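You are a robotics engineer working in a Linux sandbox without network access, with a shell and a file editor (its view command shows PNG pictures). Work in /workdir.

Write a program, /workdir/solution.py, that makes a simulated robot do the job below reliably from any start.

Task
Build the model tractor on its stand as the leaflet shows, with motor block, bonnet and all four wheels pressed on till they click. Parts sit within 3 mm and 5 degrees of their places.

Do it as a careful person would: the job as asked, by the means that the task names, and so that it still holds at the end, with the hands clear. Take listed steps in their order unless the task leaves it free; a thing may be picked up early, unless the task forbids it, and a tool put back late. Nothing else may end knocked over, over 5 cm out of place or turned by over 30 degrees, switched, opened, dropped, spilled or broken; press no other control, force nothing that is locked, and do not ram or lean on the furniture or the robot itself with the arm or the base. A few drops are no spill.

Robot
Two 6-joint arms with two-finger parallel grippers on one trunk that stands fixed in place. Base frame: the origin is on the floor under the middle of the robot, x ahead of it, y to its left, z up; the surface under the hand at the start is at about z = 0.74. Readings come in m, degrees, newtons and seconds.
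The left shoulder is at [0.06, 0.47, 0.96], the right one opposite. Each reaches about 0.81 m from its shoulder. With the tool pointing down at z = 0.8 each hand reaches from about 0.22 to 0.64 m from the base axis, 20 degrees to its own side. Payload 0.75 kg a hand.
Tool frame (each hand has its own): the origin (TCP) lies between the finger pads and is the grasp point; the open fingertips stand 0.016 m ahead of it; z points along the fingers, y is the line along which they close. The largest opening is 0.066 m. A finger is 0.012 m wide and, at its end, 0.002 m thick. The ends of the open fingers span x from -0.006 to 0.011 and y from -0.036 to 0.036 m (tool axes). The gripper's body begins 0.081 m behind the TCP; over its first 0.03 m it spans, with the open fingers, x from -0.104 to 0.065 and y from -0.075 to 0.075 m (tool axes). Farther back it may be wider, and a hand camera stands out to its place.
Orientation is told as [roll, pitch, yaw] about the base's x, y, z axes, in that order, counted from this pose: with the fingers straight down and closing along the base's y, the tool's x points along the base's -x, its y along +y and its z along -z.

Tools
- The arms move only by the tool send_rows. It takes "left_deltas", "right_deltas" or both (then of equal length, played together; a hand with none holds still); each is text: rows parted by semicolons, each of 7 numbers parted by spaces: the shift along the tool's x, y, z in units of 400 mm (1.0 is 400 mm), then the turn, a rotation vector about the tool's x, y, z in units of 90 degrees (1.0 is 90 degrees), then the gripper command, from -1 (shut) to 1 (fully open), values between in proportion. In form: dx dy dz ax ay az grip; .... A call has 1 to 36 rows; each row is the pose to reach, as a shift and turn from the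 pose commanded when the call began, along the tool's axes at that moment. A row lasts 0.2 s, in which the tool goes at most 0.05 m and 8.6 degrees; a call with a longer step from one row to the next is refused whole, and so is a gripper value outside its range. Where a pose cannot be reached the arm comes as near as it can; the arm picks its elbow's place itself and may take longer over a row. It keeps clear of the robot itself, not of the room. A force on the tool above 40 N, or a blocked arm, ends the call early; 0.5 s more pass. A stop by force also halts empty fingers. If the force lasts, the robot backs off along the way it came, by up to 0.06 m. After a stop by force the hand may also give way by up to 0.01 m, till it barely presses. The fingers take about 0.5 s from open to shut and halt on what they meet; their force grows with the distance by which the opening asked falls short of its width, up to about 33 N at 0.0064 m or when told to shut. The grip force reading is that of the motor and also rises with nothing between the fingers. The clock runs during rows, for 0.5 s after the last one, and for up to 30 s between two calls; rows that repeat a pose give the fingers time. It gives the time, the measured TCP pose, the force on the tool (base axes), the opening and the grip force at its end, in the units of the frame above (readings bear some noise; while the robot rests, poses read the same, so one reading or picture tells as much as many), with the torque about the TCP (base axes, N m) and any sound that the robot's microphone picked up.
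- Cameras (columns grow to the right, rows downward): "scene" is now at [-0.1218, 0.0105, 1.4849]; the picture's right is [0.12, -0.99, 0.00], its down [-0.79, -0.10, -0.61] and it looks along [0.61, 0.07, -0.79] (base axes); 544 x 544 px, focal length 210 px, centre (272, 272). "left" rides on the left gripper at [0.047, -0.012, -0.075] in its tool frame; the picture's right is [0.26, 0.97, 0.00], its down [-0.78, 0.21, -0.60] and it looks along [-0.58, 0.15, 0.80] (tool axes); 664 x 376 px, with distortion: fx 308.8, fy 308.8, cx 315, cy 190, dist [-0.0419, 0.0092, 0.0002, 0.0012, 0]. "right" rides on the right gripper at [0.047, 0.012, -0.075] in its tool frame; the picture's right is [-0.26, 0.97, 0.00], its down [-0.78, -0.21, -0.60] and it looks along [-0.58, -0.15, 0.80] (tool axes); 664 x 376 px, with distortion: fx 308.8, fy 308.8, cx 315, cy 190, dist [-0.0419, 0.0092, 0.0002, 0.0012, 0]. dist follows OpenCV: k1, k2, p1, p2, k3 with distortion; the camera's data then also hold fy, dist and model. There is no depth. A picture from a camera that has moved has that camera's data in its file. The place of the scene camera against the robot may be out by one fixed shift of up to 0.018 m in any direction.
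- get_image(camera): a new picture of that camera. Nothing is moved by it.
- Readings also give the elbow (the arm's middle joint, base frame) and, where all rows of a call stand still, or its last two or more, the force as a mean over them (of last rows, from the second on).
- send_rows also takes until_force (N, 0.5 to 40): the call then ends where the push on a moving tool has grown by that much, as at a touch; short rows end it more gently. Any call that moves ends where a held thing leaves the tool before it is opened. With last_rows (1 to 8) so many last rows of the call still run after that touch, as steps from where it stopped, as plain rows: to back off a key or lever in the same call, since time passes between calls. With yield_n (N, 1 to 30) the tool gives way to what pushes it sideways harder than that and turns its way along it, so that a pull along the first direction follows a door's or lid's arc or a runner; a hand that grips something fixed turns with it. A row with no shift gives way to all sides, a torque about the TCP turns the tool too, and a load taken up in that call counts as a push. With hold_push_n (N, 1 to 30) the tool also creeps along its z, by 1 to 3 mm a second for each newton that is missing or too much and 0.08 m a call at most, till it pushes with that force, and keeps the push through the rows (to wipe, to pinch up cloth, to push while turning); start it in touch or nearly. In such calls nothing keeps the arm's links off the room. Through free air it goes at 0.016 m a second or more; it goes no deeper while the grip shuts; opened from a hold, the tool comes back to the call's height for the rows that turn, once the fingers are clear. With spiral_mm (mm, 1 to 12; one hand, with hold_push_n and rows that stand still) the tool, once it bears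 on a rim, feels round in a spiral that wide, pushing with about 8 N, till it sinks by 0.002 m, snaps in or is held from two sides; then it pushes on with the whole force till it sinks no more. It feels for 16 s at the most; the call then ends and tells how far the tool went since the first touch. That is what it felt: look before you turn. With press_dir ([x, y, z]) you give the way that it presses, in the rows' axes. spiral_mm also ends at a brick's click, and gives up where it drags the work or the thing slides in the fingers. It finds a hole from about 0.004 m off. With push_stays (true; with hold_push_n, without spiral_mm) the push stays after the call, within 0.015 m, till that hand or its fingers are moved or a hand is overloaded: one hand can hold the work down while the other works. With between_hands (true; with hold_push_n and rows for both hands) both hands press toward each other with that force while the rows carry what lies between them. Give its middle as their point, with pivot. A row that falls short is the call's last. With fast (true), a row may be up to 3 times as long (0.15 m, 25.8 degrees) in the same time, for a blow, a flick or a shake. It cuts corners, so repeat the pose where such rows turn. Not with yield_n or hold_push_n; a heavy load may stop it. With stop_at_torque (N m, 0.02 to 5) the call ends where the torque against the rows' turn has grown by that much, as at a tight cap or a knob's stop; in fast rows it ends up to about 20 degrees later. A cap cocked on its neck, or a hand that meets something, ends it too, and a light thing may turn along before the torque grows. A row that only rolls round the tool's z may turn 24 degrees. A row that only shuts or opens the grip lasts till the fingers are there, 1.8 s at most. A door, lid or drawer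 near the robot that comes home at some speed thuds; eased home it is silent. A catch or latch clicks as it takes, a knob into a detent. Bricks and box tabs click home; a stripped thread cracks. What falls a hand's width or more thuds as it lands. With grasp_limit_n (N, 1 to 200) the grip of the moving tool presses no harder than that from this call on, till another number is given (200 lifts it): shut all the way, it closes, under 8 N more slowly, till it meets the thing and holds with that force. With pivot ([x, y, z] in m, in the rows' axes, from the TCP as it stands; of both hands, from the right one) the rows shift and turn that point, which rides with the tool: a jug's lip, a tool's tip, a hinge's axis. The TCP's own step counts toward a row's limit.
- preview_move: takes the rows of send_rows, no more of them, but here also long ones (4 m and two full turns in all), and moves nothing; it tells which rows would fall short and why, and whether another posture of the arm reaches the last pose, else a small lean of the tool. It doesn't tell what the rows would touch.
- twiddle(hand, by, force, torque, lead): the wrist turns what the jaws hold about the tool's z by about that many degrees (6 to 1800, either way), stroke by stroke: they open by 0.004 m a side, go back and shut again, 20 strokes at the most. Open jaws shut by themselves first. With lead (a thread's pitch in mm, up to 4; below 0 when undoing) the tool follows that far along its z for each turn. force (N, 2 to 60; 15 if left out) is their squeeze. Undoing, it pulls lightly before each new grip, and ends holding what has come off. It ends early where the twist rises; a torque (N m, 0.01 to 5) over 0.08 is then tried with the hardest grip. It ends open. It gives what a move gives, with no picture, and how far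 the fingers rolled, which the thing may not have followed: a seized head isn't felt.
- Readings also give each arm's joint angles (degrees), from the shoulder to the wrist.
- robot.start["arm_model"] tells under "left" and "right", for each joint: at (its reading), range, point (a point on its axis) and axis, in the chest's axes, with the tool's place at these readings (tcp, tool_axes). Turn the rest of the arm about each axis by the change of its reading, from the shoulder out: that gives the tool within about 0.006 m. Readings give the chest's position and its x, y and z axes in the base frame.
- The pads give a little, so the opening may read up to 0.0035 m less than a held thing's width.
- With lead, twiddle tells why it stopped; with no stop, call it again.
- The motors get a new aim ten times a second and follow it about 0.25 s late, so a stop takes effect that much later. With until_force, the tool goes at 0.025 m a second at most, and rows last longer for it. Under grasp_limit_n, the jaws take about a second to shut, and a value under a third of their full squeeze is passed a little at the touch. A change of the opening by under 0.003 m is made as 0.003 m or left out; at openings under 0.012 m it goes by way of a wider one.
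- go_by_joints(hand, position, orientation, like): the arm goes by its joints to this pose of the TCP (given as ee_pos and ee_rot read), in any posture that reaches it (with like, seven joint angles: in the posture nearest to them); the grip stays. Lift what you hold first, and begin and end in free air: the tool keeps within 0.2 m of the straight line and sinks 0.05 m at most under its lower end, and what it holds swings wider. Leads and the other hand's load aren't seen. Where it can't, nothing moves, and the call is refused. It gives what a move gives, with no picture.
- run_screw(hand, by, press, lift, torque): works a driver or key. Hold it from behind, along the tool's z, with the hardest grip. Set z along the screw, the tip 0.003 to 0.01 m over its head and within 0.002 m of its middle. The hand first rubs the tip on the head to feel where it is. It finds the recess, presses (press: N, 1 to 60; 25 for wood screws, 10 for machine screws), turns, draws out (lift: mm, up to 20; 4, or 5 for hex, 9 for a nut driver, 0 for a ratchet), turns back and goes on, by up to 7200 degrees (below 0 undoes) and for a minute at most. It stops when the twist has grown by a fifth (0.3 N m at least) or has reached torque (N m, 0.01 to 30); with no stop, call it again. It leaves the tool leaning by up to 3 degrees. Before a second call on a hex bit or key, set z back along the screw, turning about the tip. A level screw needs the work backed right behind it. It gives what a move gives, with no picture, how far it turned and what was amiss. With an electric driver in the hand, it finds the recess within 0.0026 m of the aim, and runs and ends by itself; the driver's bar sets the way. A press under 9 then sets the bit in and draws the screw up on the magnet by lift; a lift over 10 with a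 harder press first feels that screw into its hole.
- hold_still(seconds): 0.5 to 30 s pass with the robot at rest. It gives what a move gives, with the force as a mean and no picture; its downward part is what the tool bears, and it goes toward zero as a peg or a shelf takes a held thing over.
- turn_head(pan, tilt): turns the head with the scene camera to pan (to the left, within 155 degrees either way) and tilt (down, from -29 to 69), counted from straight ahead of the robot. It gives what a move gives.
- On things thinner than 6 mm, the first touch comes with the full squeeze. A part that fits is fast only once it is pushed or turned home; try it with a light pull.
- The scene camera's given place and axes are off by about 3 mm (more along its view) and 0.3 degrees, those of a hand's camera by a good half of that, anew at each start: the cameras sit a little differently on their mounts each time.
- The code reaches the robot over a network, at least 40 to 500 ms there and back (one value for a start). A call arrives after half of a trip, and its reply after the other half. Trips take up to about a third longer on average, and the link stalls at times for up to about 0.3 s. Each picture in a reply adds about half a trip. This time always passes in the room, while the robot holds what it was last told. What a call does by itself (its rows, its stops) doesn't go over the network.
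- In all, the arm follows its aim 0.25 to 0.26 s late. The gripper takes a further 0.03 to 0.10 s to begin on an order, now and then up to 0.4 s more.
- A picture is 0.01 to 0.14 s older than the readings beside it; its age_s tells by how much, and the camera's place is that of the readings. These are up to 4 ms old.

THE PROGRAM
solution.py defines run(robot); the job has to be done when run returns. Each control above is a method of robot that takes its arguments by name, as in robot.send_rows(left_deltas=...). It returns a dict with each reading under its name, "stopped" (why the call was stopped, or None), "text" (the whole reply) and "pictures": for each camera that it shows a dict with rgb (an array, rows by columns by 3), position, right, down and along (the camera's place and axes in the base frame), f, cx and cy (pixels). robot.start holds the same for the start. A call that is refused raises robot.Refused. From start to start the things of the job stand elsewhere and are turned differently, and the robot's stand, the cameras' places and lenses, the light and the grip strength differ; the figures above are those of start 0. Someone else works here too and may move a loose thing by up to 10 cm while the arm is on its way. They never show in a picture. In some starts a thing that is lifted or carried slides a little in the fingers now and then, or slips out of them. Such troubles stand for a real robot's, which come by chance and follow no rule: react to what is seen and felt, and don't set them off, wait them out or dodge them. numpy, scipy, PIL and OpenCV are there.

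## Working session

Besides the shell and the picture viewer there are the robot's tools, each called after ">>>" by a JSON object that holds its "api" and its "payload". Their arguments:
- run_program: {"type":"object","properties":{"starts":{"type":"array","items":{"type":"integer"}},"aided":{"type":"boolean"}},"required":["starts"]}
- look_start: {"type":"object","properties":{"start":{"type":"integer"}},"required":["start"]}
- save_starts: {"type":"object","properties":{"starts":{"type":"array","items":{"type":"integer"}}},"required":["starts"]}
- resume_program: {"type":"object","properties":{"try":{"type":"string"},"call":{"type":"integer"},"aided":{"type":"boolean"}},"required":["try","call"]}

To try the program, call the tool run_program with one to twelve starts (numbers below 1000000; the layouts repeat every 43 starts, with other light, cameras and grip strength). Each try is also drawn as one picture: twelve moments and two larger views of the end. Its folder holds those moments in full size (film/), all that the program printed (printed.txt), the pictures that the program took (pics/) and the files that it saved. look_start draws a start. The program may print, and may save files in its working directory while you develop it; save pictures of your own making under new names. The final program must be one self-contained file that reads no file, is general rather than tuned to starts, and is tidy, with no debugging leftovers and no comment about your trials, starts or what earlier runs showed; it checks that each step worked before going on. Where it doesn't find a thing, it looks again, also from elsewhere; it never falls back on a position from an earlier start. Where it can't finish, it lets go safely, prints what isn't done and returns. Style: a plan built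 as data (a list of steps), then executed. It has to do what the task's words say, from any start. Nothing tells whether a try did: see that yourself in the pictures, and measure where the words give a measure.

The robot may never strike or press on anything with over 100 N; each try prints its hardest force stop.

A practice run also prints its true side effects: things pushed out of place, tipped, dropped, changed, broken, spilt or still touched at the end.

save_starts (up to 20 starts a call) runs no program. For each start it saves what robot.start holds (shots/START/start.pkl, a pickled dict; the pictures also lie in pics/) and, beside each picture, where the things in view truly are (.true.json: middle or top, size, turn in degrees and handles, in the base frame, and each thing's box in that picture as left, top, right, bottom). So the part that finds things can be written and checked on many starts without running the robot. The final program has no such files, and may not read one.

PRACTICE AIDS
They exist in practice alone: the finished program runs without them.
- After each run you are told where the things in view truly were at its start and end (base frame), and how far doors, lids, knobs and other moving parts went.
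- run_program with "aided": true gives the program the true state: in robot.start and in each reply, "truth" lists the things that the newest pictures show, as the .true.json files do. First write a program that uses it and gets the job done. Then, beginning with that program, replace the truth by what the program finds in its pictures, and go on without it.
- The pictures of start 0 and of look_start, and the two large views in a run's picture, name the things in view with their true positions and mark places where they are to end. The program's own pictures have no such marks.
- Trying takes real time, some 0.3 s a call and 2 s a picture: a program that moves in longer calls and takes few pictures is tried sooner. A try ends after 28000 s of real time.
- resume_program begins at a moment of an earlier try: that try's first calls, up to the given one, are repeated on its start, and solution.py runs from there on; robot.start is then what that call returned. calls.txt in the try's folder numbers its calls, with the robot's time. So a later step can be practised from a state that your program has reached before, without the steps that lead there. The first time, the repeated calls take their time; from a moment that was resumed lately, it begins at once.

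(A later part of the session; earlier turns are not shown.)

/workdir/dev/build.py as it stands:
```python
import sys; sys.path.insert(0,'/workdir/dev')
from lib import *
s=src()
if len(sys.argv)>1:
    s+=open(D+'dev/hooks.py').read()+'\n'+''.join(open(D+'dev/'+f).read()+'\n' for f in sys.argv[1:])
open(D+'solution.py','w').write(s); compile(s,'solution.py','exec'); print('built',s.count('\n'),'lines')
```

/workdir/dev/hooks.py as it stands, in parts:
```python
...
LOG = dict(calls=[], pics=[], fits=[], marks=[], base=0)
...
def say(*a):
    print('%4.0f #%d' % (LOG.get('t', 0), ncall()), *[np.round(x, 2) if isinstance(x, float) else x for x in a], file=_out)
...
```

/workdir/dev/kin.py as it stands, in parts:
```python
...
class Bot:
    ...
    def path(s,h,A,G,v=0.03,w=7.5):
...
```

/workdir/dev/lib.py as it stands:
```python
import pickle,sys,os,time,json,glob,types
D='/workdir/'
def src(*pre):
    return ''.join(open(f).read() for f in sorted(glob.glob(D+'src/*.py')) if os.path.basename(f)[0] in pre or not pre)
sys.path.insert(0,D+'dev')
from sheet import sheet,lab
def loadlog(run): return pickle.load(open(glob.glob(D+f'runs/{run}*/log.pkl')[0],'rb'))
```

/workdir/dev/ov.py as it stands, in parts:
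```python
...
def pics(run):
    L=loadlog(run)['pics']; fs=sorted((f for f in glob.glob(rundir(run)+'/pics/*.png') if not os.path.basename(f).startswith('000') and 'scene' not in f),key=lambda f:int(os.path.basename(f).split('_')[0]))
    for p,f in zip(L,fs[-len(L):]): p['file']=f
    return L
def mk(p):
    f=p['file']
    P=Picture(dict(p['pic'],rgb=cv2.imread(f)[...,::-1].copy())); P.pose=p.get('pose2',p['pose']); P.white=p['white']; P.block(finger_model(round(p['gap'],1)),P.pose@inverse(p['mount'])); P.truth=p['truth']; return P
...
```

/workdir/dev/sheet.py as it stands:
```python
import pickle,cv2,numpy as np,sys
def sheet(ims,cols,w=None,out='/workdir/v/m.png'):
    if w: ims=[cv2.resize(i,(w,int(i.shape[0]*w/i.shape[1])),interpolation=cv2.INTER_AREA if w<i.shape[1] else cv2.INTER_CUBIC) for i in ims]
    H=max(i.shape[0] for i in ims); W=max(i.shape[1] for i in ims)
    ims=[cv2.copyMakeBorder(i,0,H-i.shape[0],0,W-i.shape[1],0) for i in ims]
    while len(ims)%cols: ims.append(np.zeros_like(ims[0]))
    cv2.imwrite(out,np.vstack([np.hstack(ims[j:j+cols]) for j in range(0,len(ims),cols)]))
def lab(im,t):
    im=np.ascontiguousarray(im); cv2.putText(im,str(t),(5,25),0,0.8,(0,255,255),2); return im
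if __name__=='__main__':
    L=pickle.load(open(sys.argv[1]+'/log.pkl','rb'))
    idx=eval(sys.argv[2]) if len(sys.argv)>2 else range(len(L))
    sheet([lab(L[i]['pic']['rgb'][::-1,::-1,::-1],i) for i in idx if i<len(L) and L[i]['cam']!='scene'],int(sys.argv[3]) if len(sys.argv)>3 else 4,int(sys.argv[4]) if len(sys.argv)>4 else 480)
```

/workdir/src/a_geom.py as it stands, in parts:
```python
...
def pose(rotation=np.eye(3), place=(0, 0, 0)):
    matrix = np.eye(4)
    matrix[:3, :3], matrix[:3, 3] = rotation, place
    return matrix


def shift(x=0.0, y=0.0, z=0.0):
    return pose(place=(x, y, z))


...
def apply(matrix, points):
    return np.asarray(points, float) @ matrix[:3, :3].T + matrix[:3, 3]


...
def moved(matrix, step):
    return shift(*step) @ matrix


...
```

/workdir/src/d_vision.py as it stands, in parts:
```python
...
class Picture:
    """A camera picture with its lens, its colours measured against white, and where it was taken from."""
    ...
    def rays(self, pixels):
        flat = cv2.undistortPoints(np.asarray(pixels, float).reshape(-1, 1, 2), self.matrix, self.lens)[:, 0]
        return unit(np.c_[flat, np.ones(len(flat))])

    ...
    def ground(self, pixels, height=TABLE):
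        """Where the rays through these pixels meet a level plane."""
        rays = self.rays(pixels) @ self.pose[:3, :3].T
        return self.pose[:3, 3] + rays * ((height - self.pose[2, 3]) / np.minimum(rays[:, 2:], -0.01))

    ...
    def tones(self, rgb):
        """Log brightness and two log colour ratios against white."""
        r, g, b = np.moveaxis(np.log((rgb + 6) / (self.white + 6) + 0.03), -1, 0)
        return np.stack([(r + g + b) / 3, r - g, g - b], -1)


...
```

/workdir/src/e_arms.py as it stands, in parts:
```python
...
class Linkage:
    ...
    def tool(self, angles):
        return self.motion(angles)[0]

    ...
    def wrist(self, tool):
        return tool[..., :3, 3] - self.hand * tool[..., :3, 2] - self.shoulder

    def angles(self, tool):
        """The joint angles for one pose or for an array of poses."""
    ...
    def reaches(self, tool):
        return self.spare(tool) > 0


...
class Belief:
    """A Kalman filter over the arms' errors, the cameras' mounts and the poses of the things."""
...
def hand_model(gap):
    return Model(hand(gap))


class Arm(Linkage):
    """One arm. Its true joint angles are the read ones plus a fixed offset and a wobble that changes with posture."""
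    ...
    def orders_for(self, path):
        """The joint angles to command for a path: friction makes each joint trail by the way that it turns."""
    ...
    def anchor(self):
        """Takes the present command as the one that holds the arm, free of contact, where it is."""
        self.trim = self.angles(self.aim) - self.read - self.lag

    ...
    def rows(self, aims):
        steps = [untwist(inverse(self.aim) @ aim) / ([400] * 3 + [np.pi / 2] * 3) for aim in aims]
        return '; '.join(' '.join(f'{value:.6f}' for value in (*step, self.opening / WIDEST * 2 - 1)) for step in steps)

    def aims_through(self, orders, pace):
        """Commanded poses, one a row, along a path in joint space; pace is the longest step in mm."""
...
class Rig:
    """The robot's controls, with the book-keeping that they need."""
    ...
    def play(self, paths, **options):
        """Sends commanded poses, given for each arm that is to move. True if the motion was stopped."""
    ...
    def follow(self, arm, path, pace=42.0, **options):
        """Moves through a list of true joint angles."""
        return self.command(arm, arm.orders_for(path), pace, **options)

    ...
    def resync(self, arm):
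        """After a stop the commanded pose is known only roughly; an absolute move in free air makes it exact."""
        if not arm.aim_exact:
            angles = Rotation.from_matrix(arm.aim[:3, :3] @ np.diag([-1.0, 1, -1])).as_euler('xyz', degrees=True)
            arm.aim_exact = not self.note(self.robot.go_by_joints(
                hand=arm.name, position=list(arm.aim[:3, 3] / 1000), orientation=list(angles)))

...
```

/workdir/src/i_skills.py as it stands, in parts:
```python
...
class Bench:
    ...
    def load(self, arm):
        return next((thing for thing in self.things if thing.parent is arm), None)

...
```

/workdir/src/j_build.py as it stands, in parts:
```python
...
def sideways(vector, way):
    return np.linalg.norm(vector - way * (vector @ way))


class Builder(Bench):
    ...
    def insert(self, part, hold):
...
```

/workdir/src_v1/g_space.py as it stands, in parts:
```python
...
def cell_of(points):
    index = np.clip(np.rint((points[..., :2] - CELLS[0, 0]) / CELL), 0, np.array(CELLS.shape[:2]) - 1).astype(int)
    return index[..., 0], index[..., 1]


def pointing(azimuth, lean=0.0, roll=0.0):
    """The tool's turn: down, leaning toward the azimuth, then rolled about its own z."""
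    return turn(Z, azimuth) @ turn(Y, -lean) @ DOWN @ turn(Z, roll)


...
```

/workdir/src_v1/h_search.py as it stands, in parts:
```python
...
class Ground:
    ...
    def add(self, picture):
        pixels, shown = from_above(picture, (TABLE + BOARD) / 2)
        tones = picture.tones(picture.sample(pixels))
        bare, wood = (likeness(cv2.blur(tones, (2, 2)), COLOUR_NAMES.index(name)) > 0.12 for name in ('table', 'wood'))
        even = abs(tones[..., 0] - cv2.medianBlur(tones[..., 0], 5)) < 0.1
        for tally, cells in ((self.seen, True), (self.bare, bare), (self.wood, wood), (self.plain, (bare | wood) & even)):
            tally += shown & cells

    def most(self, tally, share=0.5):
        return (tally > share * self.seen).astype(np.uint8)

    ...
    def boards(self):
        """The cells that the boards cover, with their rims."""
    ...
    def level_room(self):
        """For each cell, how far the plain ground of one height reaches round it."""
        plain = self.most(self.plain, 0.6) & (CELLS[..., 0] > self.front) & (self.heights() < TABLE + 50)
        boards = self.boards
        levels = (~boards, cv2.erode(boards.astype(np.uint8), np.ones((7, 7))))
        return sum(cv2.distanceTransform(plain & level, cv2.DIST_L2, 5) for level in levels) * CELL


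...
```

View /workdir/v/m.png

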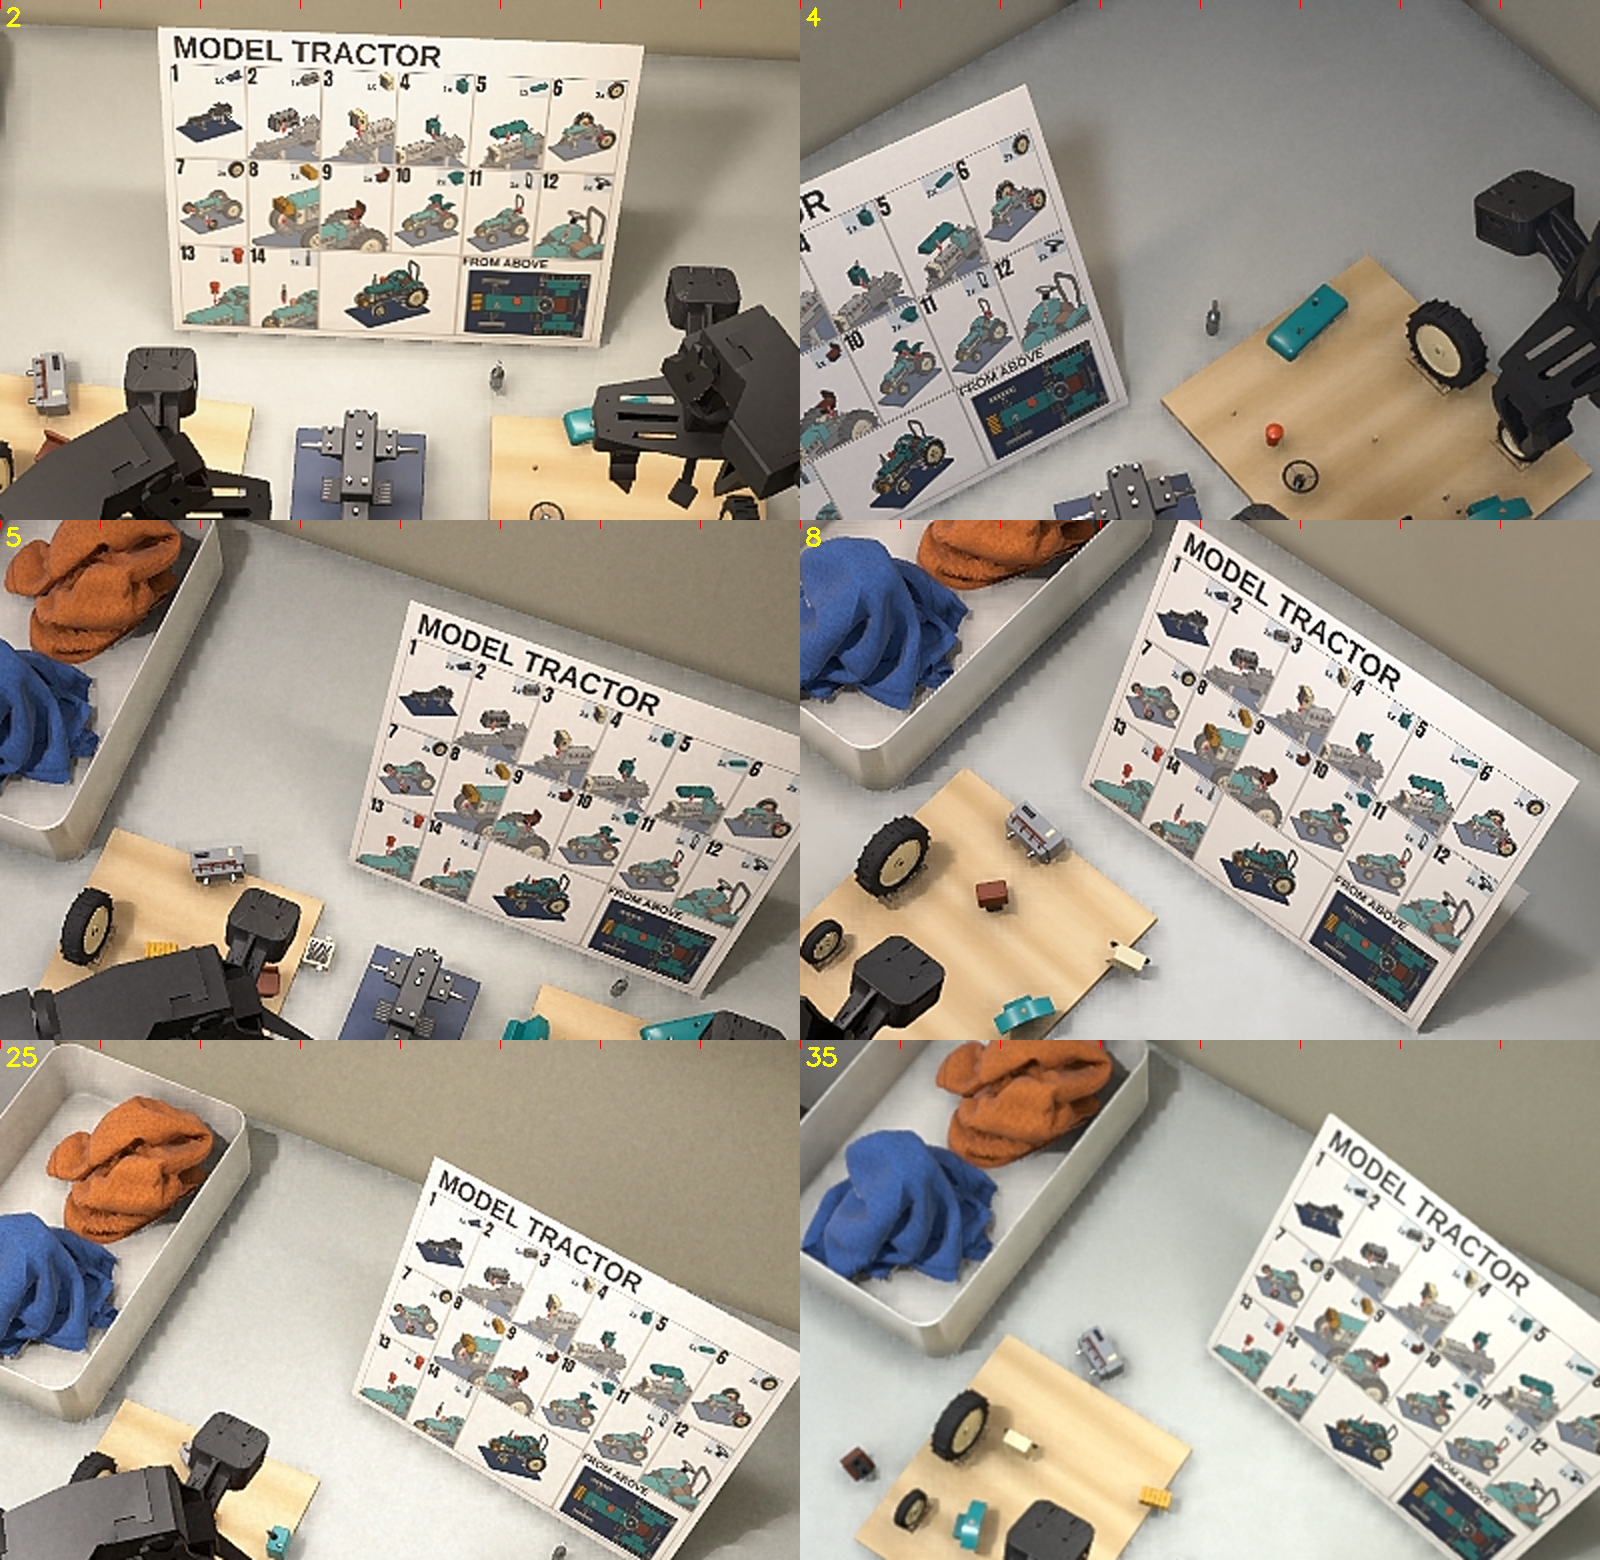

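```bash
cd /workdir; cat > dev/m4.py <<'E'
import sys; sys.path.insert(0,'/workdir/dev')
from lib import *
exec(src()); np.set_printoptions(precision=0,suppress=True,linewidth=170)
from scipy.optimize import least_squares
C={2:[(174,330),(599,347),(160,27),(644,46)],4:[None,(1129-800,402),None,(1025-800,85)],5:[(349,862-520),(700,997-520),(411,600-520),None],8:[(1082-800,791-520),(1416-800,1031-520),None,(1580-800,781-520)],25:[(352,1395-1040),None,(434,1157-1040),None],35:[(1206-800,1354-1040),None,(1329-800,1114-1040),None]}
for s,c in C.items():
    P=Picture(pickle.load(open(D+f'shots/{s}/start.pkl','rb'))['pictures']['scene'])
    px=[None if p is None else np.array(p)/2+[100,0]-.25 for p in c]
    g=[None if p is None else P.ground([p])[0] for p in px[:2]]; out=[]
    for f,t in zip(g,px[2:]):
        if f is not None and t is not None:
            r=P.rays([t])[0]@P.pose[:3,:3].T; e=P.pose[:3,3]; out.append(e+r*(f[1]-e[1])/r[1]-f)
    d=json.load(open(glob.glob(D+f'shots/{s}/pics/*scene.true.json')[0])); d=d if isinstance(d,list) else d['things']
    print(s,g,out,[(t['name'][:8],t['centre'][:2]) for t in d if t['centre'][0]>.56])
E
python3 dev/m4.py; grep -h 'front' runs/011*/dev.txt | head -0
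```

```text
2 [array([675., 171., 740.]), array([ 680., -251.,  740.])] [array([154.,   0., 259.]), array([158.,   0., 252.])] [('exhaust ', [0.634, -0.143]), ('grey mot', [0.597, 0.29]), ('teal bon', [0.595, -0.251])]
4 [None, array([675., -58., 740.])] [array([115.,   0., 302.])] [('exhaust ', [0.678, -0.178]), ('grey mot', [0.602, 0.325]), ('teal bon', [0.623, -0.247])]
5 [array([657., 103., 740.]), array([ 648., -318.,  740.])] [array([156.,   0., 252.])] [('exhaust ', [0.62, -0.219]), ('grey mot', [0.587, 0.243]), ('teal bon', [0.594, -0.298])]
8 [array([717., 322., 740.]), array([722., -96., 740.])] [array([155.,   0., 256.])] [('radiator', [0.601, 0.143]), ('exhaust ', [0.674, -0.119]), ('brown tr', [0.57, 0.286]), ('grey mot', [0.643, 0.299]), ('teal bon', [0.667, -0.211])]
25 [array([721., 195., 740.]), None] [array([198.,   0., 204.])] [('exhaust ', [0.633, -0.122]), ('grey mot', [0.57, 0.302])]
35 [array([717., 199., 740.]), None] [array([214.,  -0., 183.])] [('grey mot', [0.642, 0.306]), ('teal bon', [0.591, -0.224])]
```

```bash
cd /workdir; cat > dev/ck.py <<'E'
import sys; sys.path.insert(0,'/workdir/dev')
from lib import *
exec(src()); np.set_printoptions(precision=1,suppress=True,linewidth=170)
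def restore(run,call):
    class U(pickle.Unpickler):
        def persistent_load(s, k): return None if k == 'robot' else globals()[k]
    return U(open(glob.glob(f'/workdir/runs/{run}/ck_{call}.pkl')[0], 'rb')).load()
def cks(run): return sorted(int(f.split('ck_')[1][:-4]) for f in glob.glob(f'/workdir/runs/{run}/ck_*.pkl'))
def groundpic(b):
    g=b.ground; s=g.seen+.01; im=np.dstack([g.bare/s*255,(g.bare+.7*g.wood)/s*255,(g.bare+g.wood)/s*255]).clip(0,255).astype(np.uint8); im[g.seen==0]=(80,0,0)
    bd=g.boards.astype(np.uint8); im[(bd-cv2.erode(bd,None))>0]=(0,0,255)
    lr=g.level_room(); im2=cv2.cvtColor((lr*4).clip(0,255).astype(np.uint8),cv2.COLOR_GRAY2BGR); im2[g.most(g.plain,.6)==0]=(0,0,120)
    for t in b.things: im2[cell_of(apply(t.pose,t.model.shell))]=(0,255,0)
    return [np.ascontiguousarray(i[::-1,::-1]) for i in(im,im2)]
if __name__=='__main__':
    ims=[]
    for run in sys.argv[1:]:
        b=restore(run,cks(run)[0]); ims+=groundpic(b); print(run,b.ground.front)
    sheet(ims,2,720)
E
python3 dev/ck.py 011_start2 011_start3 011_start4
```

```text
011_start2 256.0
011_start3 295.0
011_start4 304.0
```

View /workdir/v/m.png

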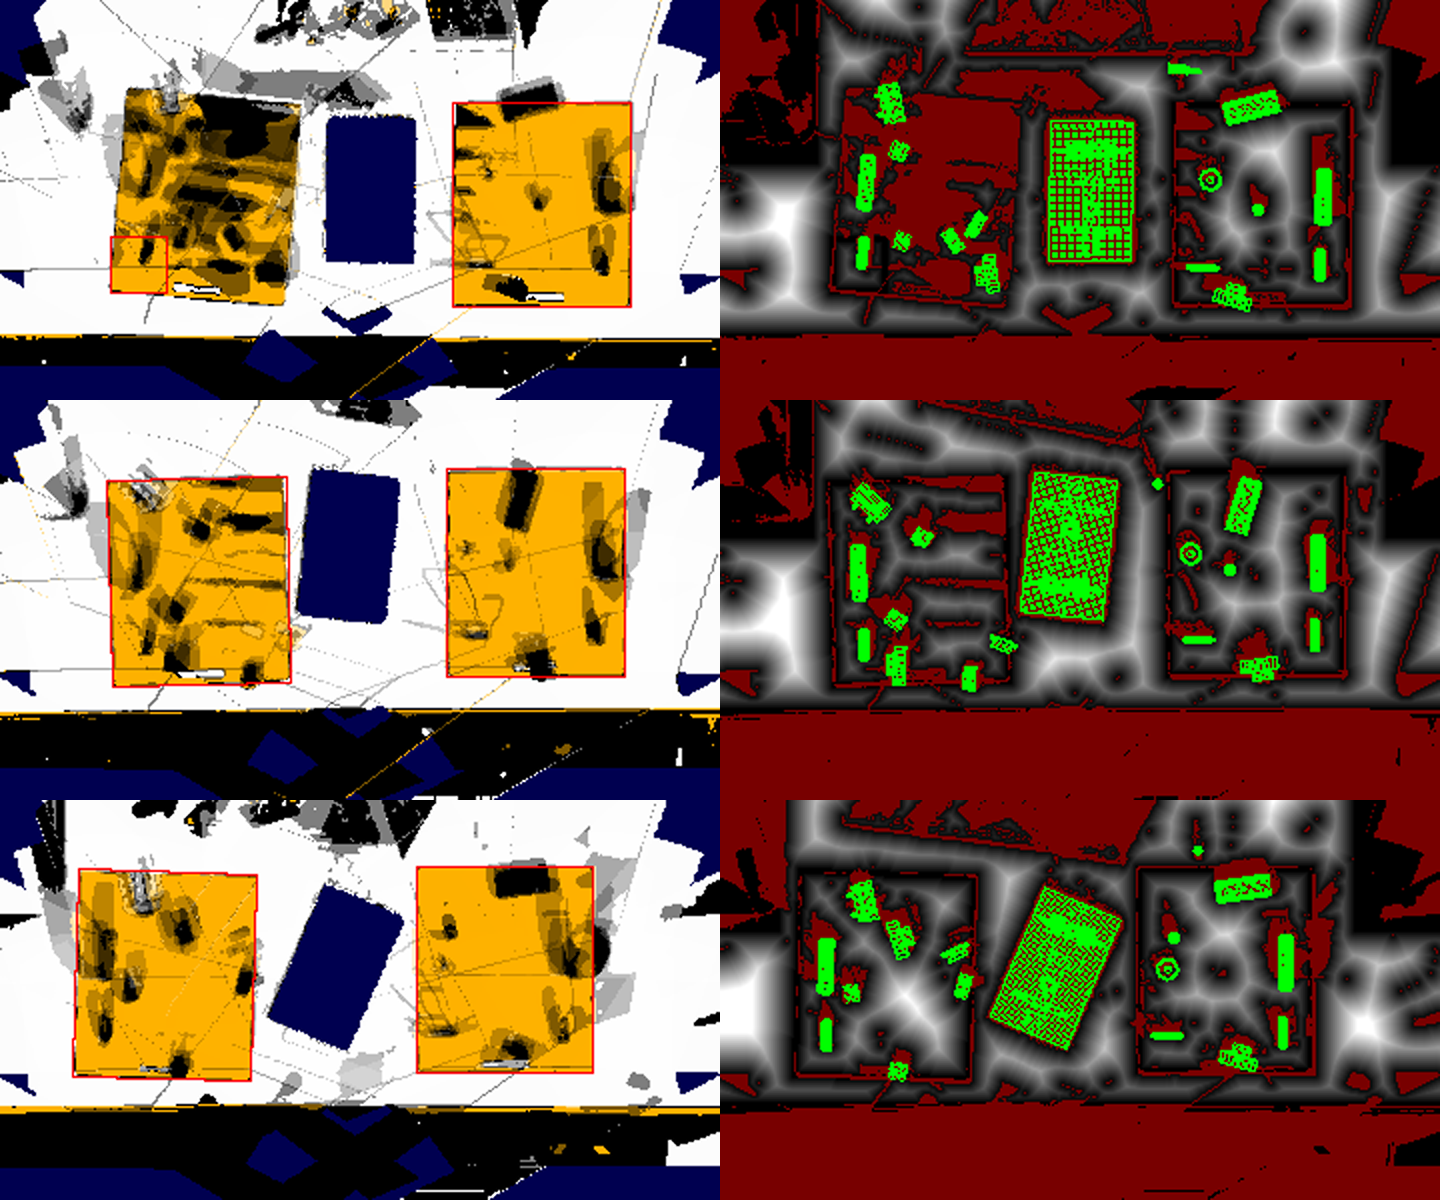

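```bash
cd /workdir; cat > dev/m5.py <<'E'
import sys; sys.path.insert(0,'/workdir/dev')
from ov import *
L=pics('011_start2'); ims=[]
for p in L:
    if p['cam']=='left' and (p['call'] in(148,150,242,244) or 40<p['call']<52):
        P=mk(p); t=P.tones(cv2.blur(P.rgb,(5,5))); w=(t[...,2]>.13)&(t[...,0]>-.8)&np.isinf(P.blocked); tb=(abs(t[...,2])<.1)&(t[...,0]>-.4)
        print(p['call'],P.white,'wood',np.percentile(t[w],[10,50,90],axis=0).T.round(2).tolist(),'table',np.percentile(t[tb],[50],axis=0).round(2).tolist(), [(q['centre'],q['tilt']) for q in p['truth'] if 'motor' in q['name']])
        ims.append(lab(P.rgb[::-1,::-1,::-1].astype(np.uint8),p['call']))
sheet(ims,3,600)
E
python3 dev/m5.py
```

```text
43 [253.6 240.8 219.9] wood [[-0.43, -0.1, -0.01], [-0.03, 0.07, 0.16], [0.17, 0.22, 0.27]] table [[-0.08, 0.0, 0.0]] [([0.597, 0.29, 0.763], 90)]
45 [253.9 240.8 219.4] wood [[-0.4, -0.09, 0.0], [-0.05, 0.07, 0.16], [0.17, 0.21, 0.26]] table [[0.02, -0.01, -0.0]] [([0.597, 0.29, 0.763], 90)]
47 [253.1 239.9 218.4] wood [[-0.3, -0.08, -0.0], [-0.02, 0.07, 0.16], [0.15, 0.19, 0.24]] table [[-0.08, 0.0, 0.0]] [([0.597, 0.29, 0.763], 90)]
49 [240.2 227.8 207.6] wood [[-0.47, -0.05, 0.04], [-0.02, 0.1, 0.16], [0.17, 0.2, 0.25]] table [[-0.08, 0.0, 0.01]] [([0.597, 0.29, 0.763], 90)]
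51 [253.7 240.5 219.2] wood [[-0.57, -0.22, -0.03], [-0.01, 0.13, 0.17], [0.19, 0.23, 0.28]] table [[0.07, -0.05, -0.01]] [([0.597, 0.29, 0.763], 90)]
148 [254.  241.4 220.8] wood [[-0.62, -0.27, -0.01], [-0.05, 0.15, 0.32], [0.18, 0.23, 0.31]] table [[0.07, -0.05, -0.02]] [([0.415, 0.402, 0.754], 109)]
150 [234.  222.2 203. ] wood [[-0.64, -0.27, 0.03], [0.03, 0.15, 0.18], [0.18, 0.24, 0.3]] table [[0.05, -0.0, -0.0]] [([0.415, 0.402, 0.754], 109)]
242 [250.6 238.6 219. ] wood [[-0.54, -0.12, -0.03], [0.03, 0.1, 0.16], [0.16, 0.22, 0.27]] table [[-0.05, -0.0, 0.0]] [([0.42, 0.401, 0.759], 0)]
244 [232.  221.1 202.8] wood [[-0.47, -0.11, -0.02], [0.05, 0.11, 0.17], [0.16, 0.21, 0.27]] table [[-0.05, 0.0, 0.01]] [([0.42, 0.401, 0.759], 0)]
```

View /workdir/v/m.png

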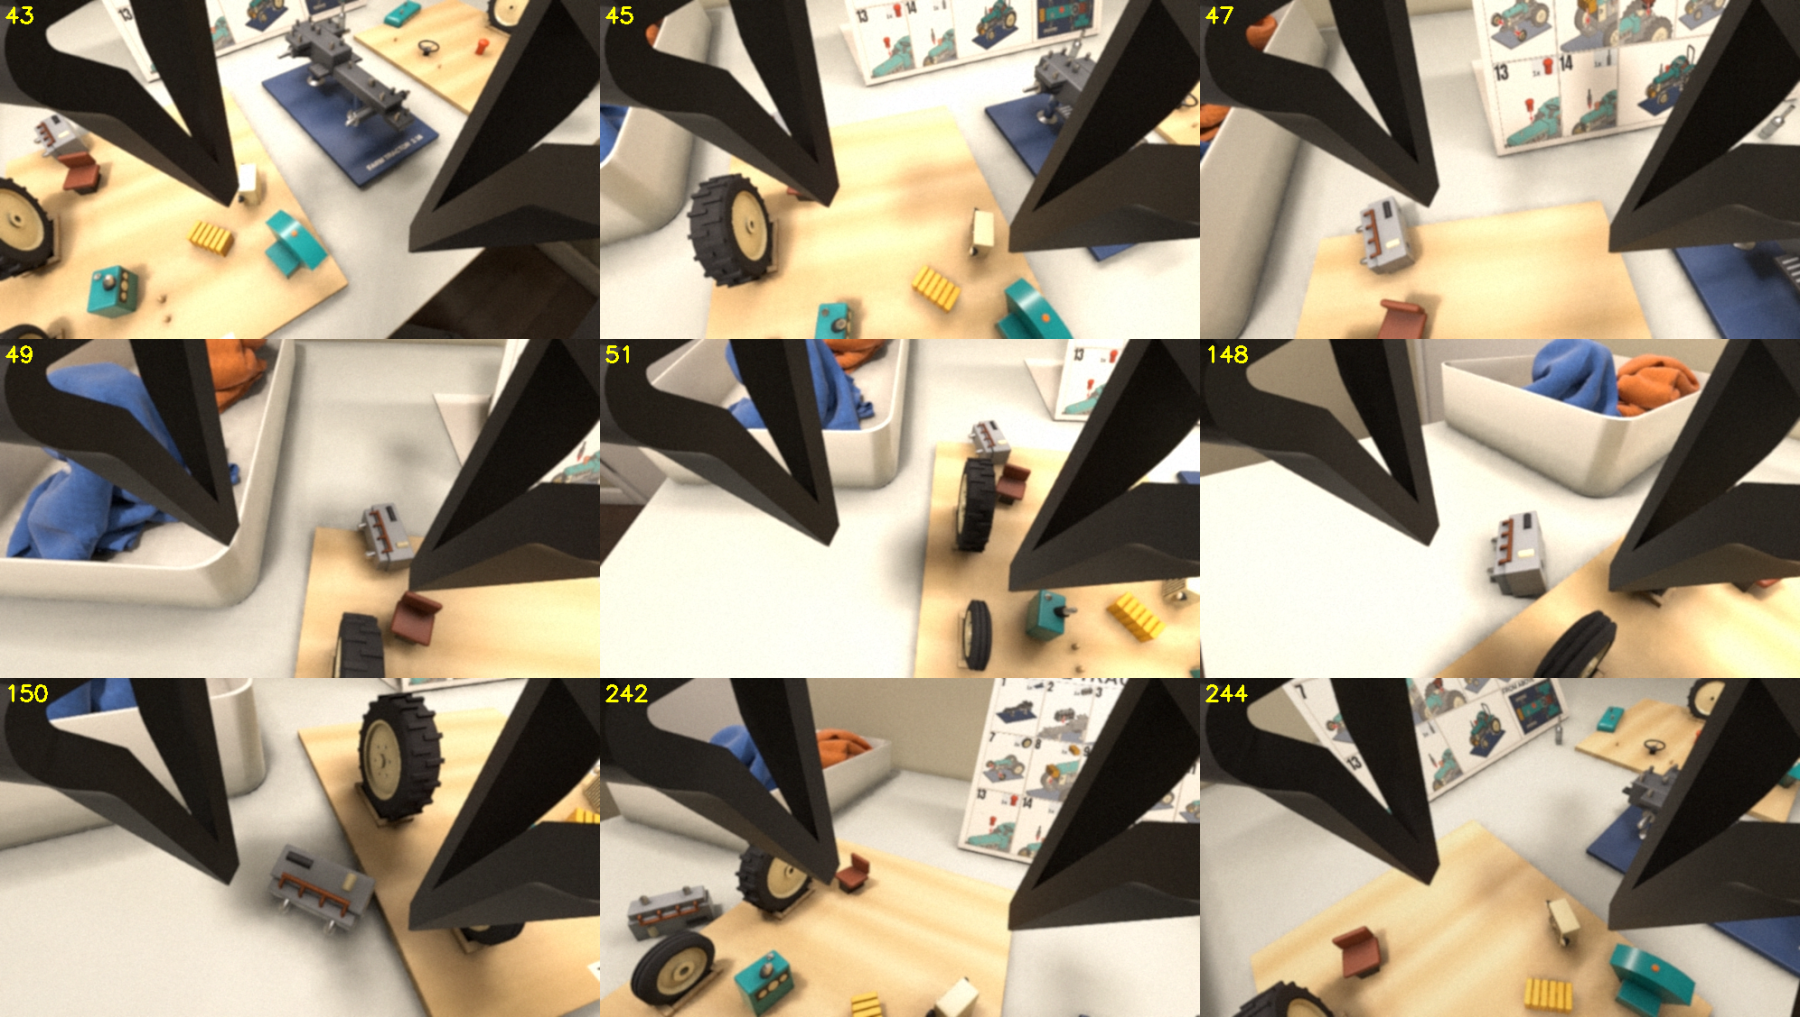

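```bash
cd /workdir
cat > dev/x4.py <<'E'
@guarded
def run(robot):
    rig=Rig(robot); rng=np.random.default_rng(int(abs(rig.left.aim[1,3])*10)); LOG['legs']=[]; LOG['body']=[]
    def park(a): rig.follow(a,[a.angles(shift(300,a.side*360,1020)@pointing(-a.side*20))])
    for a in rig.arms: park(a)
    a=rig.left
    for y,z,az,lean,roll in itertools.product((-60,100,300),(780,860),(0,-45),(0,30,55),(0,90,180)):
        if rng.random()<.5: continue
        aims=[shift(x,y,z)@pointing(az,lean,roll-(20 if roll==180 else 0)) for x in np.arange(400,130,-10.)]
        try: t=robot.r.preview_move(left_deltas=a.rows(aims))['text']
        except Exception as e: t='REF '+str(e)
        LOG['body'].append((y,z,az,lean,roll,aims,t))
    for a in rig.arms:
        for x,y,z,az,lean,roll,way in[(330,0,870,0,0,0,Z),(420,0,880,0,20,60,Z),(360,-a.side*10,850,0,45,0,Z),(400,a.side*70,850,0,0,0,a.side*Y),(310,a.side*60,830,0,0,a.side*90,a.side*Y),(560,a.side*270,860,0,0,40,Z)]:
            base=shift(x,y,z)@pointing(az,lean,roll)
            if not a.reaches(base): say('skip',x,y); continue
            for variant in 'ABC':
                a.trim=np.zeros(6); rig.follow(a,[a.angles(moved(base,way*30+Z*15))],30.)
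                for h in(16,8,3,-4):
                    side=rng.normal(size=3)*(1.0 if h==8 else 0); goal=moved(base,way*h+side-way*(way@side))
                    o=a.orders_for([a.angles(goal)])[0]; d=np.radians([.25,0,0,.5,.5,.5])
                    tail={'A':[0],'B':[1,-.8,.55,-.3,0],'C':[.8,.8,-.55,-.55,.3,0]}[variant]
                    aims=a.aims_through([o],8.0)+[a.tool(o+d*k) for k in tail]
                    rig.play({a:aims}); miss=a.pose[:3,3]-goal[:3,3]
                    LOG['legs'].append((variant,h,miss,way,a.angles(goal)-a.read,x)); a.anchor()
        a.trim=np.zeros(6); rig.follow(a,[a.angles(moved(a.pose,Z*60))]); park(a)
E
python3 dev/build.py x4.py
```

```text
built 2077 lines
```

>>> {"api": "run_program", "payload": {"starts": [2,3], "aided": true}}

```text
start 2: the program ran to its end; ended at 407 s after 244 calls; force stops 0; side effects: none; picture: runs/012_start2/film.png
truly, at the start (base frame, m): tractor chassis on its stand middle [0.468, -0.015, 0.784], turned -90.0 degrees; radiator grille middle [0.417, 0.139, 0.764], turned 150.0 degrees; dash and fuel tank middle [0.389, 0.267, 0.771], turned 162.0 degrees; steering wheel middle [0.487, -0.192, 0.757], turned 178.0 degrees; exhaust stack middle [0.634, -0.143, 0.764], turned 113.0 degrees; air cleaner middle [0.443, -0.265, 0.76], turned -90.0 degrees; brown tractor seat middle [0.524, 0.272, 0.766], turned -112.0 degrees; roll bar middle [0.353, -0.182, 0.789], turned -90.0 degrees; front ballast middle [0.391, 0.191, 0.758], turned 35.0 degrees; mudguard middle [0.343, 0.141, 0.766], turned -80.0 degrees; mudguard middle [0.312, -0.229, 0.766], turned 163.0 degrees; grey motor block middle [0.597, 0.29, 0.763], turned 62.0 degrees; teal bonnet middle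 [0.595, -0.251, 0.76], turned -164.0 degrees; rear tractor wheel middle [0.478, 0.322, 0.791], turned 0.0 degrees; front tractor wheel middle [0.373, 0.326, 0.773], turned -2.0 degrees; rear tractor wheel middle [0.463, -0.361, 0.791], turned 3.0 degrees
truly, at the end (base frame, m): tractor chassis on its stand middle [0.468, -0.015, 0.784], turned -90.0 degrees; radiator grille middle [0.417, 0.139, 0.764], turned 150.0 degrees; dash and fuel tank middle [0.389, 0.267, 0.771], turned 162.0 degrees; steering wheel middle [0.487, -0.192, 0.757], turned 178.0 degrees; exhaust stack middle [0.634, -0.143, 0.764], turned 113.0 degrees; air cleaner middle [0.443, -0.265, 0.76], turned -90.0 degrees; brown tractor seat middle [0.524, 0.272, 0.766], turned -112.0 degrees; roll bar middle [0.353, -0.182, 0.789], turned -90.0 degrees; front ballast middle [0.391, 0.191, 0.758], turned 35.0 degrees; mudguard middle [0.343, 0.141, 0.766], turned -80.0 degrees; mudguard middle [0.312, -0.229, 0.766], turned 163.0 degrees; grey motor block middle [0.597, 0.29, 0.763], turned 62.0 degrees; teal bonnet middle [0.595, -0.251, 0.76], turned -164.0 degrees; rear tractor wheel middle [0.478, 0.322, 0.791], turned 0.0 degrees; front tractor wheel middle [0.373, 0.326, 0.773], turned -2.0 degrees; rear tractor wheel middle [0.463, -0.361, 0.791], turned 3.0 degrees

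start 3: the program ran to its end; ended at 368 s after 242 calls; force stops 0; side effects: none; picture: runs/012_start3/film.png
truly, at the start (base frame, m): tractor chassis on its stand middle [0.543, 0.013, 0.784], turned 84.0 degrees; radiator grille middle [0.397, 0.112, 0.764], turned 67.0 degrees; dash and fuel tank middle [0.557, 0.236, 0.771], turned 61.0 degrees; steering wheel middle [0.532, -0.171, 0.757], turned 53.0 degrees; exhaust stack middle [0.637, -0.121, 0.764], turned -110.0 degrees; air cleaner middle [0.507, -0.23, 0.76], turned -115.0 degrees; brown tractor seat middle [0.436, 0.271, 0.766], turned -34.0 degrees; roll bar middle [0.403, -0.182, 0.789], turned -90.0 degrees; front ballast middle [0.346, 0.162, 0.758], turned -5.0 degrees; mudguard middle [0.366, 0.275, 0.766], turned -91.0 degrees; mudguard middle [0.356, -0.276, 0.766], turned 12.0 degrees; grey motor block middle [0.607, 0.313, 0.763], turned 135.0 degrees; teal bonnet middle [0.601, -0.25, 0.76], turned 73.0 degrees; rear tractor wheel middle [0.503, 0.329, 0.791], turned 6.0 degrees; front tractor wheel middle [0.398, 0.322, 0.773], turned 4.0 degrees; rear tractor wheel middle [0.513, -0.361, 0.791], turned 3.0 degrees
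truly, at the end (base frame, m): tractor chassis on its stand middle [0.543, 0.013, 0.784], turned 84.0 degrees; radiator grille middle [0.397, 0.112, 0.764], turned 67.0 degrees; dash and fuel tank middle [0.557, 0.236, 0.771], turned 61.0 degrees; steering wheel middle [0.532, -0.171, 0.757], turned 53.0 degrees; exhaust stack middle [0.637, -0.121, 0.764], turned -110.0 degrees; air cleaner middle [0.507, -0.23, 0.76], turned -115.0 degrees; brown tractor seat middle [0.436, 0.271, 0.766], turned -34.0 degrees; roll bar middle [0.403, -0.182, 0.789], turned -90.0 degrees; front ballast middle [0.346, 0.162, 0.758], turned -5.0 degrees; mudguard middle [0.366, 0.275, 0.766], turned -91.0 degrees; mudguard middle [0.356, -0.276, 0.766], turned 12.0 degrees; grey motor block middle [0.607, 0.313, 0.763], turned 135.0 degrees; teal bonnet middle [0.601, -0.25, 0.76], turned 73.0 degrees; rear tractor wheel middle [0.503, 0.329, 0.791], turned 6.0 degrees; front tractor wheel middle [0.398, 0.322, 0.773], turned 4.0 degrees; rear tractor wheel middle [0.513, -0.361, 0.791], turned 3.0 degrees
```

```bash
cd /workdir; cat > dev/m6.py <<'E'
import sys,re; sys.path.insert(0,'/workdir/dev')
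from lib import *
exec(src()); np.set_printoptions(precision=2,suppress=True,linewidth=170)
Ls=[loadlog('012_start2'),loadlog('012_start3')]
legs=[l for L in Ls for l in L['legs']]
for v in 'ABC':
  for vert in(1,0):
    out=[]
    for h in(16,8,3,-4):
        M=[(m,w) for vv,hh,m,w,e,x in legs if vv==v and hh==h and (abs(w[2])>.5)==vert]
        s=np.array([sideways(m,w) for m,w in M]); al=np.array([m@w for m,w in M])
        out.append('h%d side rms %.2f max %.1f along %.1f±%.1f'%(h,np.sqrt((s**2).mean()),s.max(),al.mean(),al.std()))
    print(v,'vert' if vert else 'hor ',' | '.join(out))
print(Ls[0]['body'][0][-1][:900])
E
python3 dev/m6.py
```

```text
A vert h16 side rms 1.76 max 2.9 along -1.0±1.6 | h8 side rms 1.27 max 2.3 along -0.8±1.5 | h3 side rms 0.94 max 1.3 along -0.3±1.7 | h-4 side rms 0.89 max 1.7 along 0.2±1.5
A hor  h16 side rms 1.68 max 2.9 along 1.9±0.5 | h8 side rms 1.02 max 1.8 along -0.6±0.9 | h3 side rms 1.11 max 2.7 along 0.1±0.9 | h-4 side rms 1.09 max 2.2 along 0.0±0.7
B vert h16 side rms 2.27 max 4.2 along -3.5±2.2 | h8 side rms 0.93 max 1.8 along -1.0±2.0 | h3 side rms 0.96 max 1.9 along 0.6±1.4 | h-4 side rms 1.28 max 2.5 along 0.6±1.6
B hor  h16 side rms 1.93 max 2.5 along 0.0±0.8 | h8 side rms 1.12 max 1.8 along 0.4±0.4 | h3 side rms 0.68 max 1.0 along 0.2±0.7 | h-4 side rms 0.97 max 1.8 along 0.2±0.8
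C vert h16 side rms 2.19 max 4.4 along -2.7±2.6 | h8 side rms 1.78 max 4.9 along -0.9±2.8 | h3 side rms 1.15 max 2.1 along -0.0±1.4 | h-4 side rms 0.97 max 1.4 along -0.2±1.6
C hor  h16 side rms 1.79 max 2.9 along -0.3±1.0 | h8 side rms 1.13 max 2.0 along 0.2±0.4 | h3 side rms 1.05 max 1.6 along 0.1±0.5 | h-4 side rms 0.76 max 1.1 along 0.3±0.6
left hand would fall short: row 1, 2, 3, 4, 5, 22, 23, 24, 25, 26, 27 (row 1: joint 2 at its end (1 is at the shoulder); short by 0.034 m and 1.0 degrees; no clear posture reaches the last pose from here)
```

```bash
cd /workdir; cat > dev/m7.py <<'E'
import sys,re; sys.path.insert(0,'/workdir/dev')
from lib import *
exec(src()); np.set_printoptions(precision=0,suppress=True,linewidth=170)
seen=set()
for s in(2,3):
  L=loadlog(f'012_start{s}'); a=Arm('left',pickle.load(open(D+f'shots/{s}/start.pkl','rb')),Belief())
  for y,z,az,lean,roll,aims,t in L['body']:
    if (y,z,az,lean,roll) in seen: continue
    seen.add((y,z,az,lean,roll))
    m=re.search(r'row ([\d, ]+) \((.*?);',t); rows=[int(v)-1 for v in m.group(1).split(',')] if m else []
    bad=[r for r in rows if a.reaches(aims[r])]
    if bad:
        T=aims[bad[0]]; c=apply(T,hand_model(66).corners); lo=c[c[:,0].argmin()]
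        print(y,z,az,lean,roll,'tcp x',T[0,3],'wrist',a.wrist(T)+a.shoulder,'corner',lo,'q',np.degrees(a.angles(T)),m.group(2)[:40] if bad[0]==rows[0] else '')
E
python3 dev/m7.py | cut -c1-150 | sort -k1,1n -k4,4n | head -70
```

```text
-60 780 -45 0 90 tcp x 230.0 wrist [230. -60. 980.] corner [ 129. -112.  940.] q [ 72. -25.  46.  -0.  69. -63.] 
-60 780 0 0 0 tcp x 190.0 wrist [190. -60. 980.] corner [122. -88. 872.] q [ 76. -27.  51.  -0.  66.  76.] 
-60 780 -45 30 0 tcp x 250.0 wrist [179.  11. 953.] corner [115.  21. 969.] q [ 75. -37.  77. -33.  28.  57.] row 16: the arm would meet the robot's b
-60 780 -45 30 180 tcp x 400.0 wrist [329.  11. 953.] corner [239.   2. 874.] q [  60.  -27.   57.  -14.   32. -136.] row 1: joint 6 at its end (1 is 
-60 780 -45 30 90 tcp x 260.0 wrist [189.  11. 953.] corner [106. -58. 901.] q [ 74. -37.  76. -32.  28. -35.] row 15: the arm would meet the robot's 
-60 780 0 30 0 tcp x 260.0 wrist [160. -60. 953.] corner [107. -98. 969.] q [ 79. -26.  54. -34.  61.  96.] row 15: the arm would meet the robot's b
-60 780 0 30 90 tcp x 280.0 wrist [180. -60. 953.] corner [127. -98. 969.] q [ 77. -25.  52. -34.  60.   4.] row 13: the arm would meet the robot's b
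-60 860 0 30 90 tcp x 140.0 wrist [  40.  -60. 1033.] corner [ -13.  -98. 1049.] q [ 92. -35.  56. -31.  74.  12.] row 27: the arm would meet the robo
-60 780 -45 55 0 tcp x 280.0 wrist [164.  56. 895.] corner [ 99.  68. 887.] q [  76.  -35.   89. -118.   29.  141.] row 13: the arm would meet the rob
-60 780 -45 55 180 tcp x 400.0 wrist [284.  56. 895.] corner [217.  54. 899.] q [  62.  -30.   76. -127.   17.  -22.] row 1: joint 4 at its end (1 is 
-60 780 -45 55 90 tcp x 320.0 wrist [204.  56. 895.] corner [137. -29. 843.] q [  71.  -34.   86. -122.   25.   51.] row 9: the arm would meet the rob
-60 780 0 55 0 tcp x 270.0 wrist [106. -60. 895.] corner [ 52. -98. 887.] q [ 85. -20.  56. -62.  67. 118.] row 14: the arm would meet the robot's b
-60 780 0 55 180 tcp x 330.0 wrist [166. -60. 895.] corner [105. -37. 878.] q [ 79. -19.  52. -64.  63. -47.] row 8: the arm would meet the robot's bo
-60 780 0 55 90 tcp x 290.0 wrist [126. -60. 895.] corner [ 72. -22. 887.] q [ 83. -20.  55. -63.  66.  26.] row 12: the arm would meet the robot's b
-60 860 -45 55 180 tcp x 400.0 wrist [284.  56. 975.] corner [217.  54. 979.] q [ 62. -40.  78. -96.  14. -54.] row 1: joint 4 at its end (1 is at the
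-60 860 -45 55 90 tcp x 190.0 wrist [ 74.  56. 975.] corner [  7. -29. 923.] q [ 88. -48.  94. -92.  34.  31.] row 22: the arm would meet the robot's 
-60 860 0 55 90 tcp x 200.0 wrist [ 36. -60. 975.] corner [-18. -22. 967.] q [ 93. -30.  58. -57.  77.  24.] row 21: the arm would meet the robot's b
100 780 -45 0 180 tcp x 400.0 wrist [400. 100. 980.] corner [287. 114. 940.] q [  47.  -36.   68.   -0.   58. -158.] row 1: joint 6 at its end (1 is a
100 780 0 0 0 tcp x 190.0 wrist [190. 100. 980.] corner [122.  72. 872.] q [ 71. -52.  99.  -0.  43.  71.] row 22: the arm would meet the robot's b
100 780 0 0 180 tcp x 210.0 wrist [210. 100. 980.] corner [ 97.  96. 940.] q [ 68. -51.  97.  -0.  43. -92.] row 20: the arm would meet the robot's b
100 780 0 0 90 tcp x 230.0 wrist [230. 100. 980.] corner [152.  64. 915.] q [ 65. -50.  95.  -0.  44. -25.] row 18: the arm would meet the robot's b
100 860 -45 0 180 tcp x 400.0 wrist [ 400.  100. 1060.] corner [ 287.  114. 1020.] q [  47.  -43.   65.   -0.   69. -158.] row 1: joint 6 at its end (
100 780 -45 30 0 tcp x 250.0 wrist [179. 171. 953.] corner [115. 181. 969.] q [ 68. -56. 116. -80.  12. 100.] row 16: the arm would meet the robot's b
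100 780 -45 30 180 tcp x 250.0 wrist [179. 171. 953.] corner [ 89. 162. 874.] q [ 68. -56. 116. -80.  12. -60.] 
100 780 -45 30 90 tcp x 250.0 wrist [179. 171. 953.] corner [ 96. 102. 901.] q [ 68. -56. 116. -80.  12.  10.] 
100 780 0 30 0 tcp x 260.0 wrist [160. 100. 953.] corner [107.  62. 969.] q [ 75. -49. 102. -49.  40. 114.] row 15: the arm would meet the robot's b
100 780 0 30 180 tcp x 320.0 wrist [220. 100. 953.] corner [142.  96. 862.] q [ 67. -47.  97. -49.  38. -55.] row 9: the arm would meet the robot's bo
100 780 0 30 90 tcp x 280.0 wrist [180. 100. 953.] corner [127.  62. 969.] q [ 72. -48. 100. -49.  39.  21.] row 13: the arm would meet the robot's b
100 860 -45 30 90 tcp x 180.0 wrist [ 109.  171. 1033.] corner [ 26. 102. 981.] q [ 81. -72. 118. -44.  25. -17.] row 23: the arm would meet the robot
100 780 0 55 0 tcp x 310.0 wrist [146. 100. 895.] corner [ 92.  62. 887.] q [ 77. -40. 101. -82.  54. 144.] row 10: the arm would meet the robot's b
100 780 0 55 180 tcp x 330.0 wrist [166. 100. 895.] corner [105. 123. 878.] q [ 74. -40. 100. -84.  52. -17.] row 8: the arm would meet the robot's bo
100 780 0 55 90 tcp x 310.0 wrist [146. 100. 895.] corner [ 92. 138. 887.] q [ 77. -40. 101. -82.  54.  54.] row 10: the arm would meet the robot's b
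100 860 -45 55 180 tcp x 380.0 wrist [264. 216. 975.] corner [197. 214. 979.] q [  51.  -59.  115. -166.   21.   10.] 
100 860 -45 55 90 tcp x 210.0 wrist [ 94. 216. 975.] corner [ 27. 131. 923.] q [  82.  -67.  130. -123.   36.   62.] row 20: the arm would meet the ro
100 860 0 55 180 tcp x 260.0 wrist [ 96. 100. 975.] corner [ 35. 123. 958.] q [ 84. -54. 104. -70.  60. -27.] row 15: the arm would meet the robot's b
100 860 0 55 90 tcp x 210.0 wrist [ 46. 100. 975.] corner [ -8. 138. 967.] q [ 92. -54. 105. -65.  65.  46.] row 20: the arm would meet the robot's b
300 780 -45 0 0 tcp x 230.0 wrist [230. 300. 980.] corner [149. 270. 915.] q [ 45. -70. 133.  -0.  27.   0.] row 18: the arm would meet the robot's b
300 780 -45 0 90 tcp x 230.0 wrist [230. 300. 980.] corner [129. 248. 940.] q [ 45. -70. 133.  -0.  27. -90.] row 18: the arm would meet the robot's b
300 780 0 0 90 tcp x 230.0 wrist [230. 300. 980.] corner [152. 264. 915.] q [ 45. -70. 133.  -0.  27. -45.] row 18: the arm would meet the robot's b
300 860 -45 0 180 tcp x 270.0 wrist [ 270.  300. 1060.] corner [ 157.  314. 1020.] q [  39.  -81.  123.   -0.   48. -166.] 
300 780 -45 30 180 tcp x 310.0 wrist [239. 371. 953.] corner [149. 362. 874.] q [ 29. -67. 140. 148.  15.  37.] row 10: the arm would meet the robot's
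300 780 -45 30 90 tcp x 400.0 wrist [329. 371. 953.] corner [246. 302. 901.] q [ 20. -59. 123.  98.  12. 150.] row 1: joint 6 at its end (1 is at the 
300 780 0 30 180 tcp x 320.0 wrist [220. 300. 953.] corner [142. 296. 862.] q [ 47. -64. 135. -95.  21. -22.] row 9: the arm would meet the robot's bo
300 780 0 30 90 tcp x 280.0 wrist [180. 300. 953.] corner [127. 262. 969.] q [ 55. -66. 140. -94.  24.  55.] row 13: the arm would meet the robot's b
300 780 -45 55 90 tcp x 400.0 wrist [284. 416. 895.] corner [217. 331. 843.] q [ 14. -50. 133. 146.  50.  94.] row 1: the arm can't take that pose fro
300 860 -45 55 90 tcp x 400.0 wrist [284. 416. 975.] corner [217. 331. 923.] q [ 14. -70. 135. 133.  36. 112.] row 1: the arm can't take that pose fro
```

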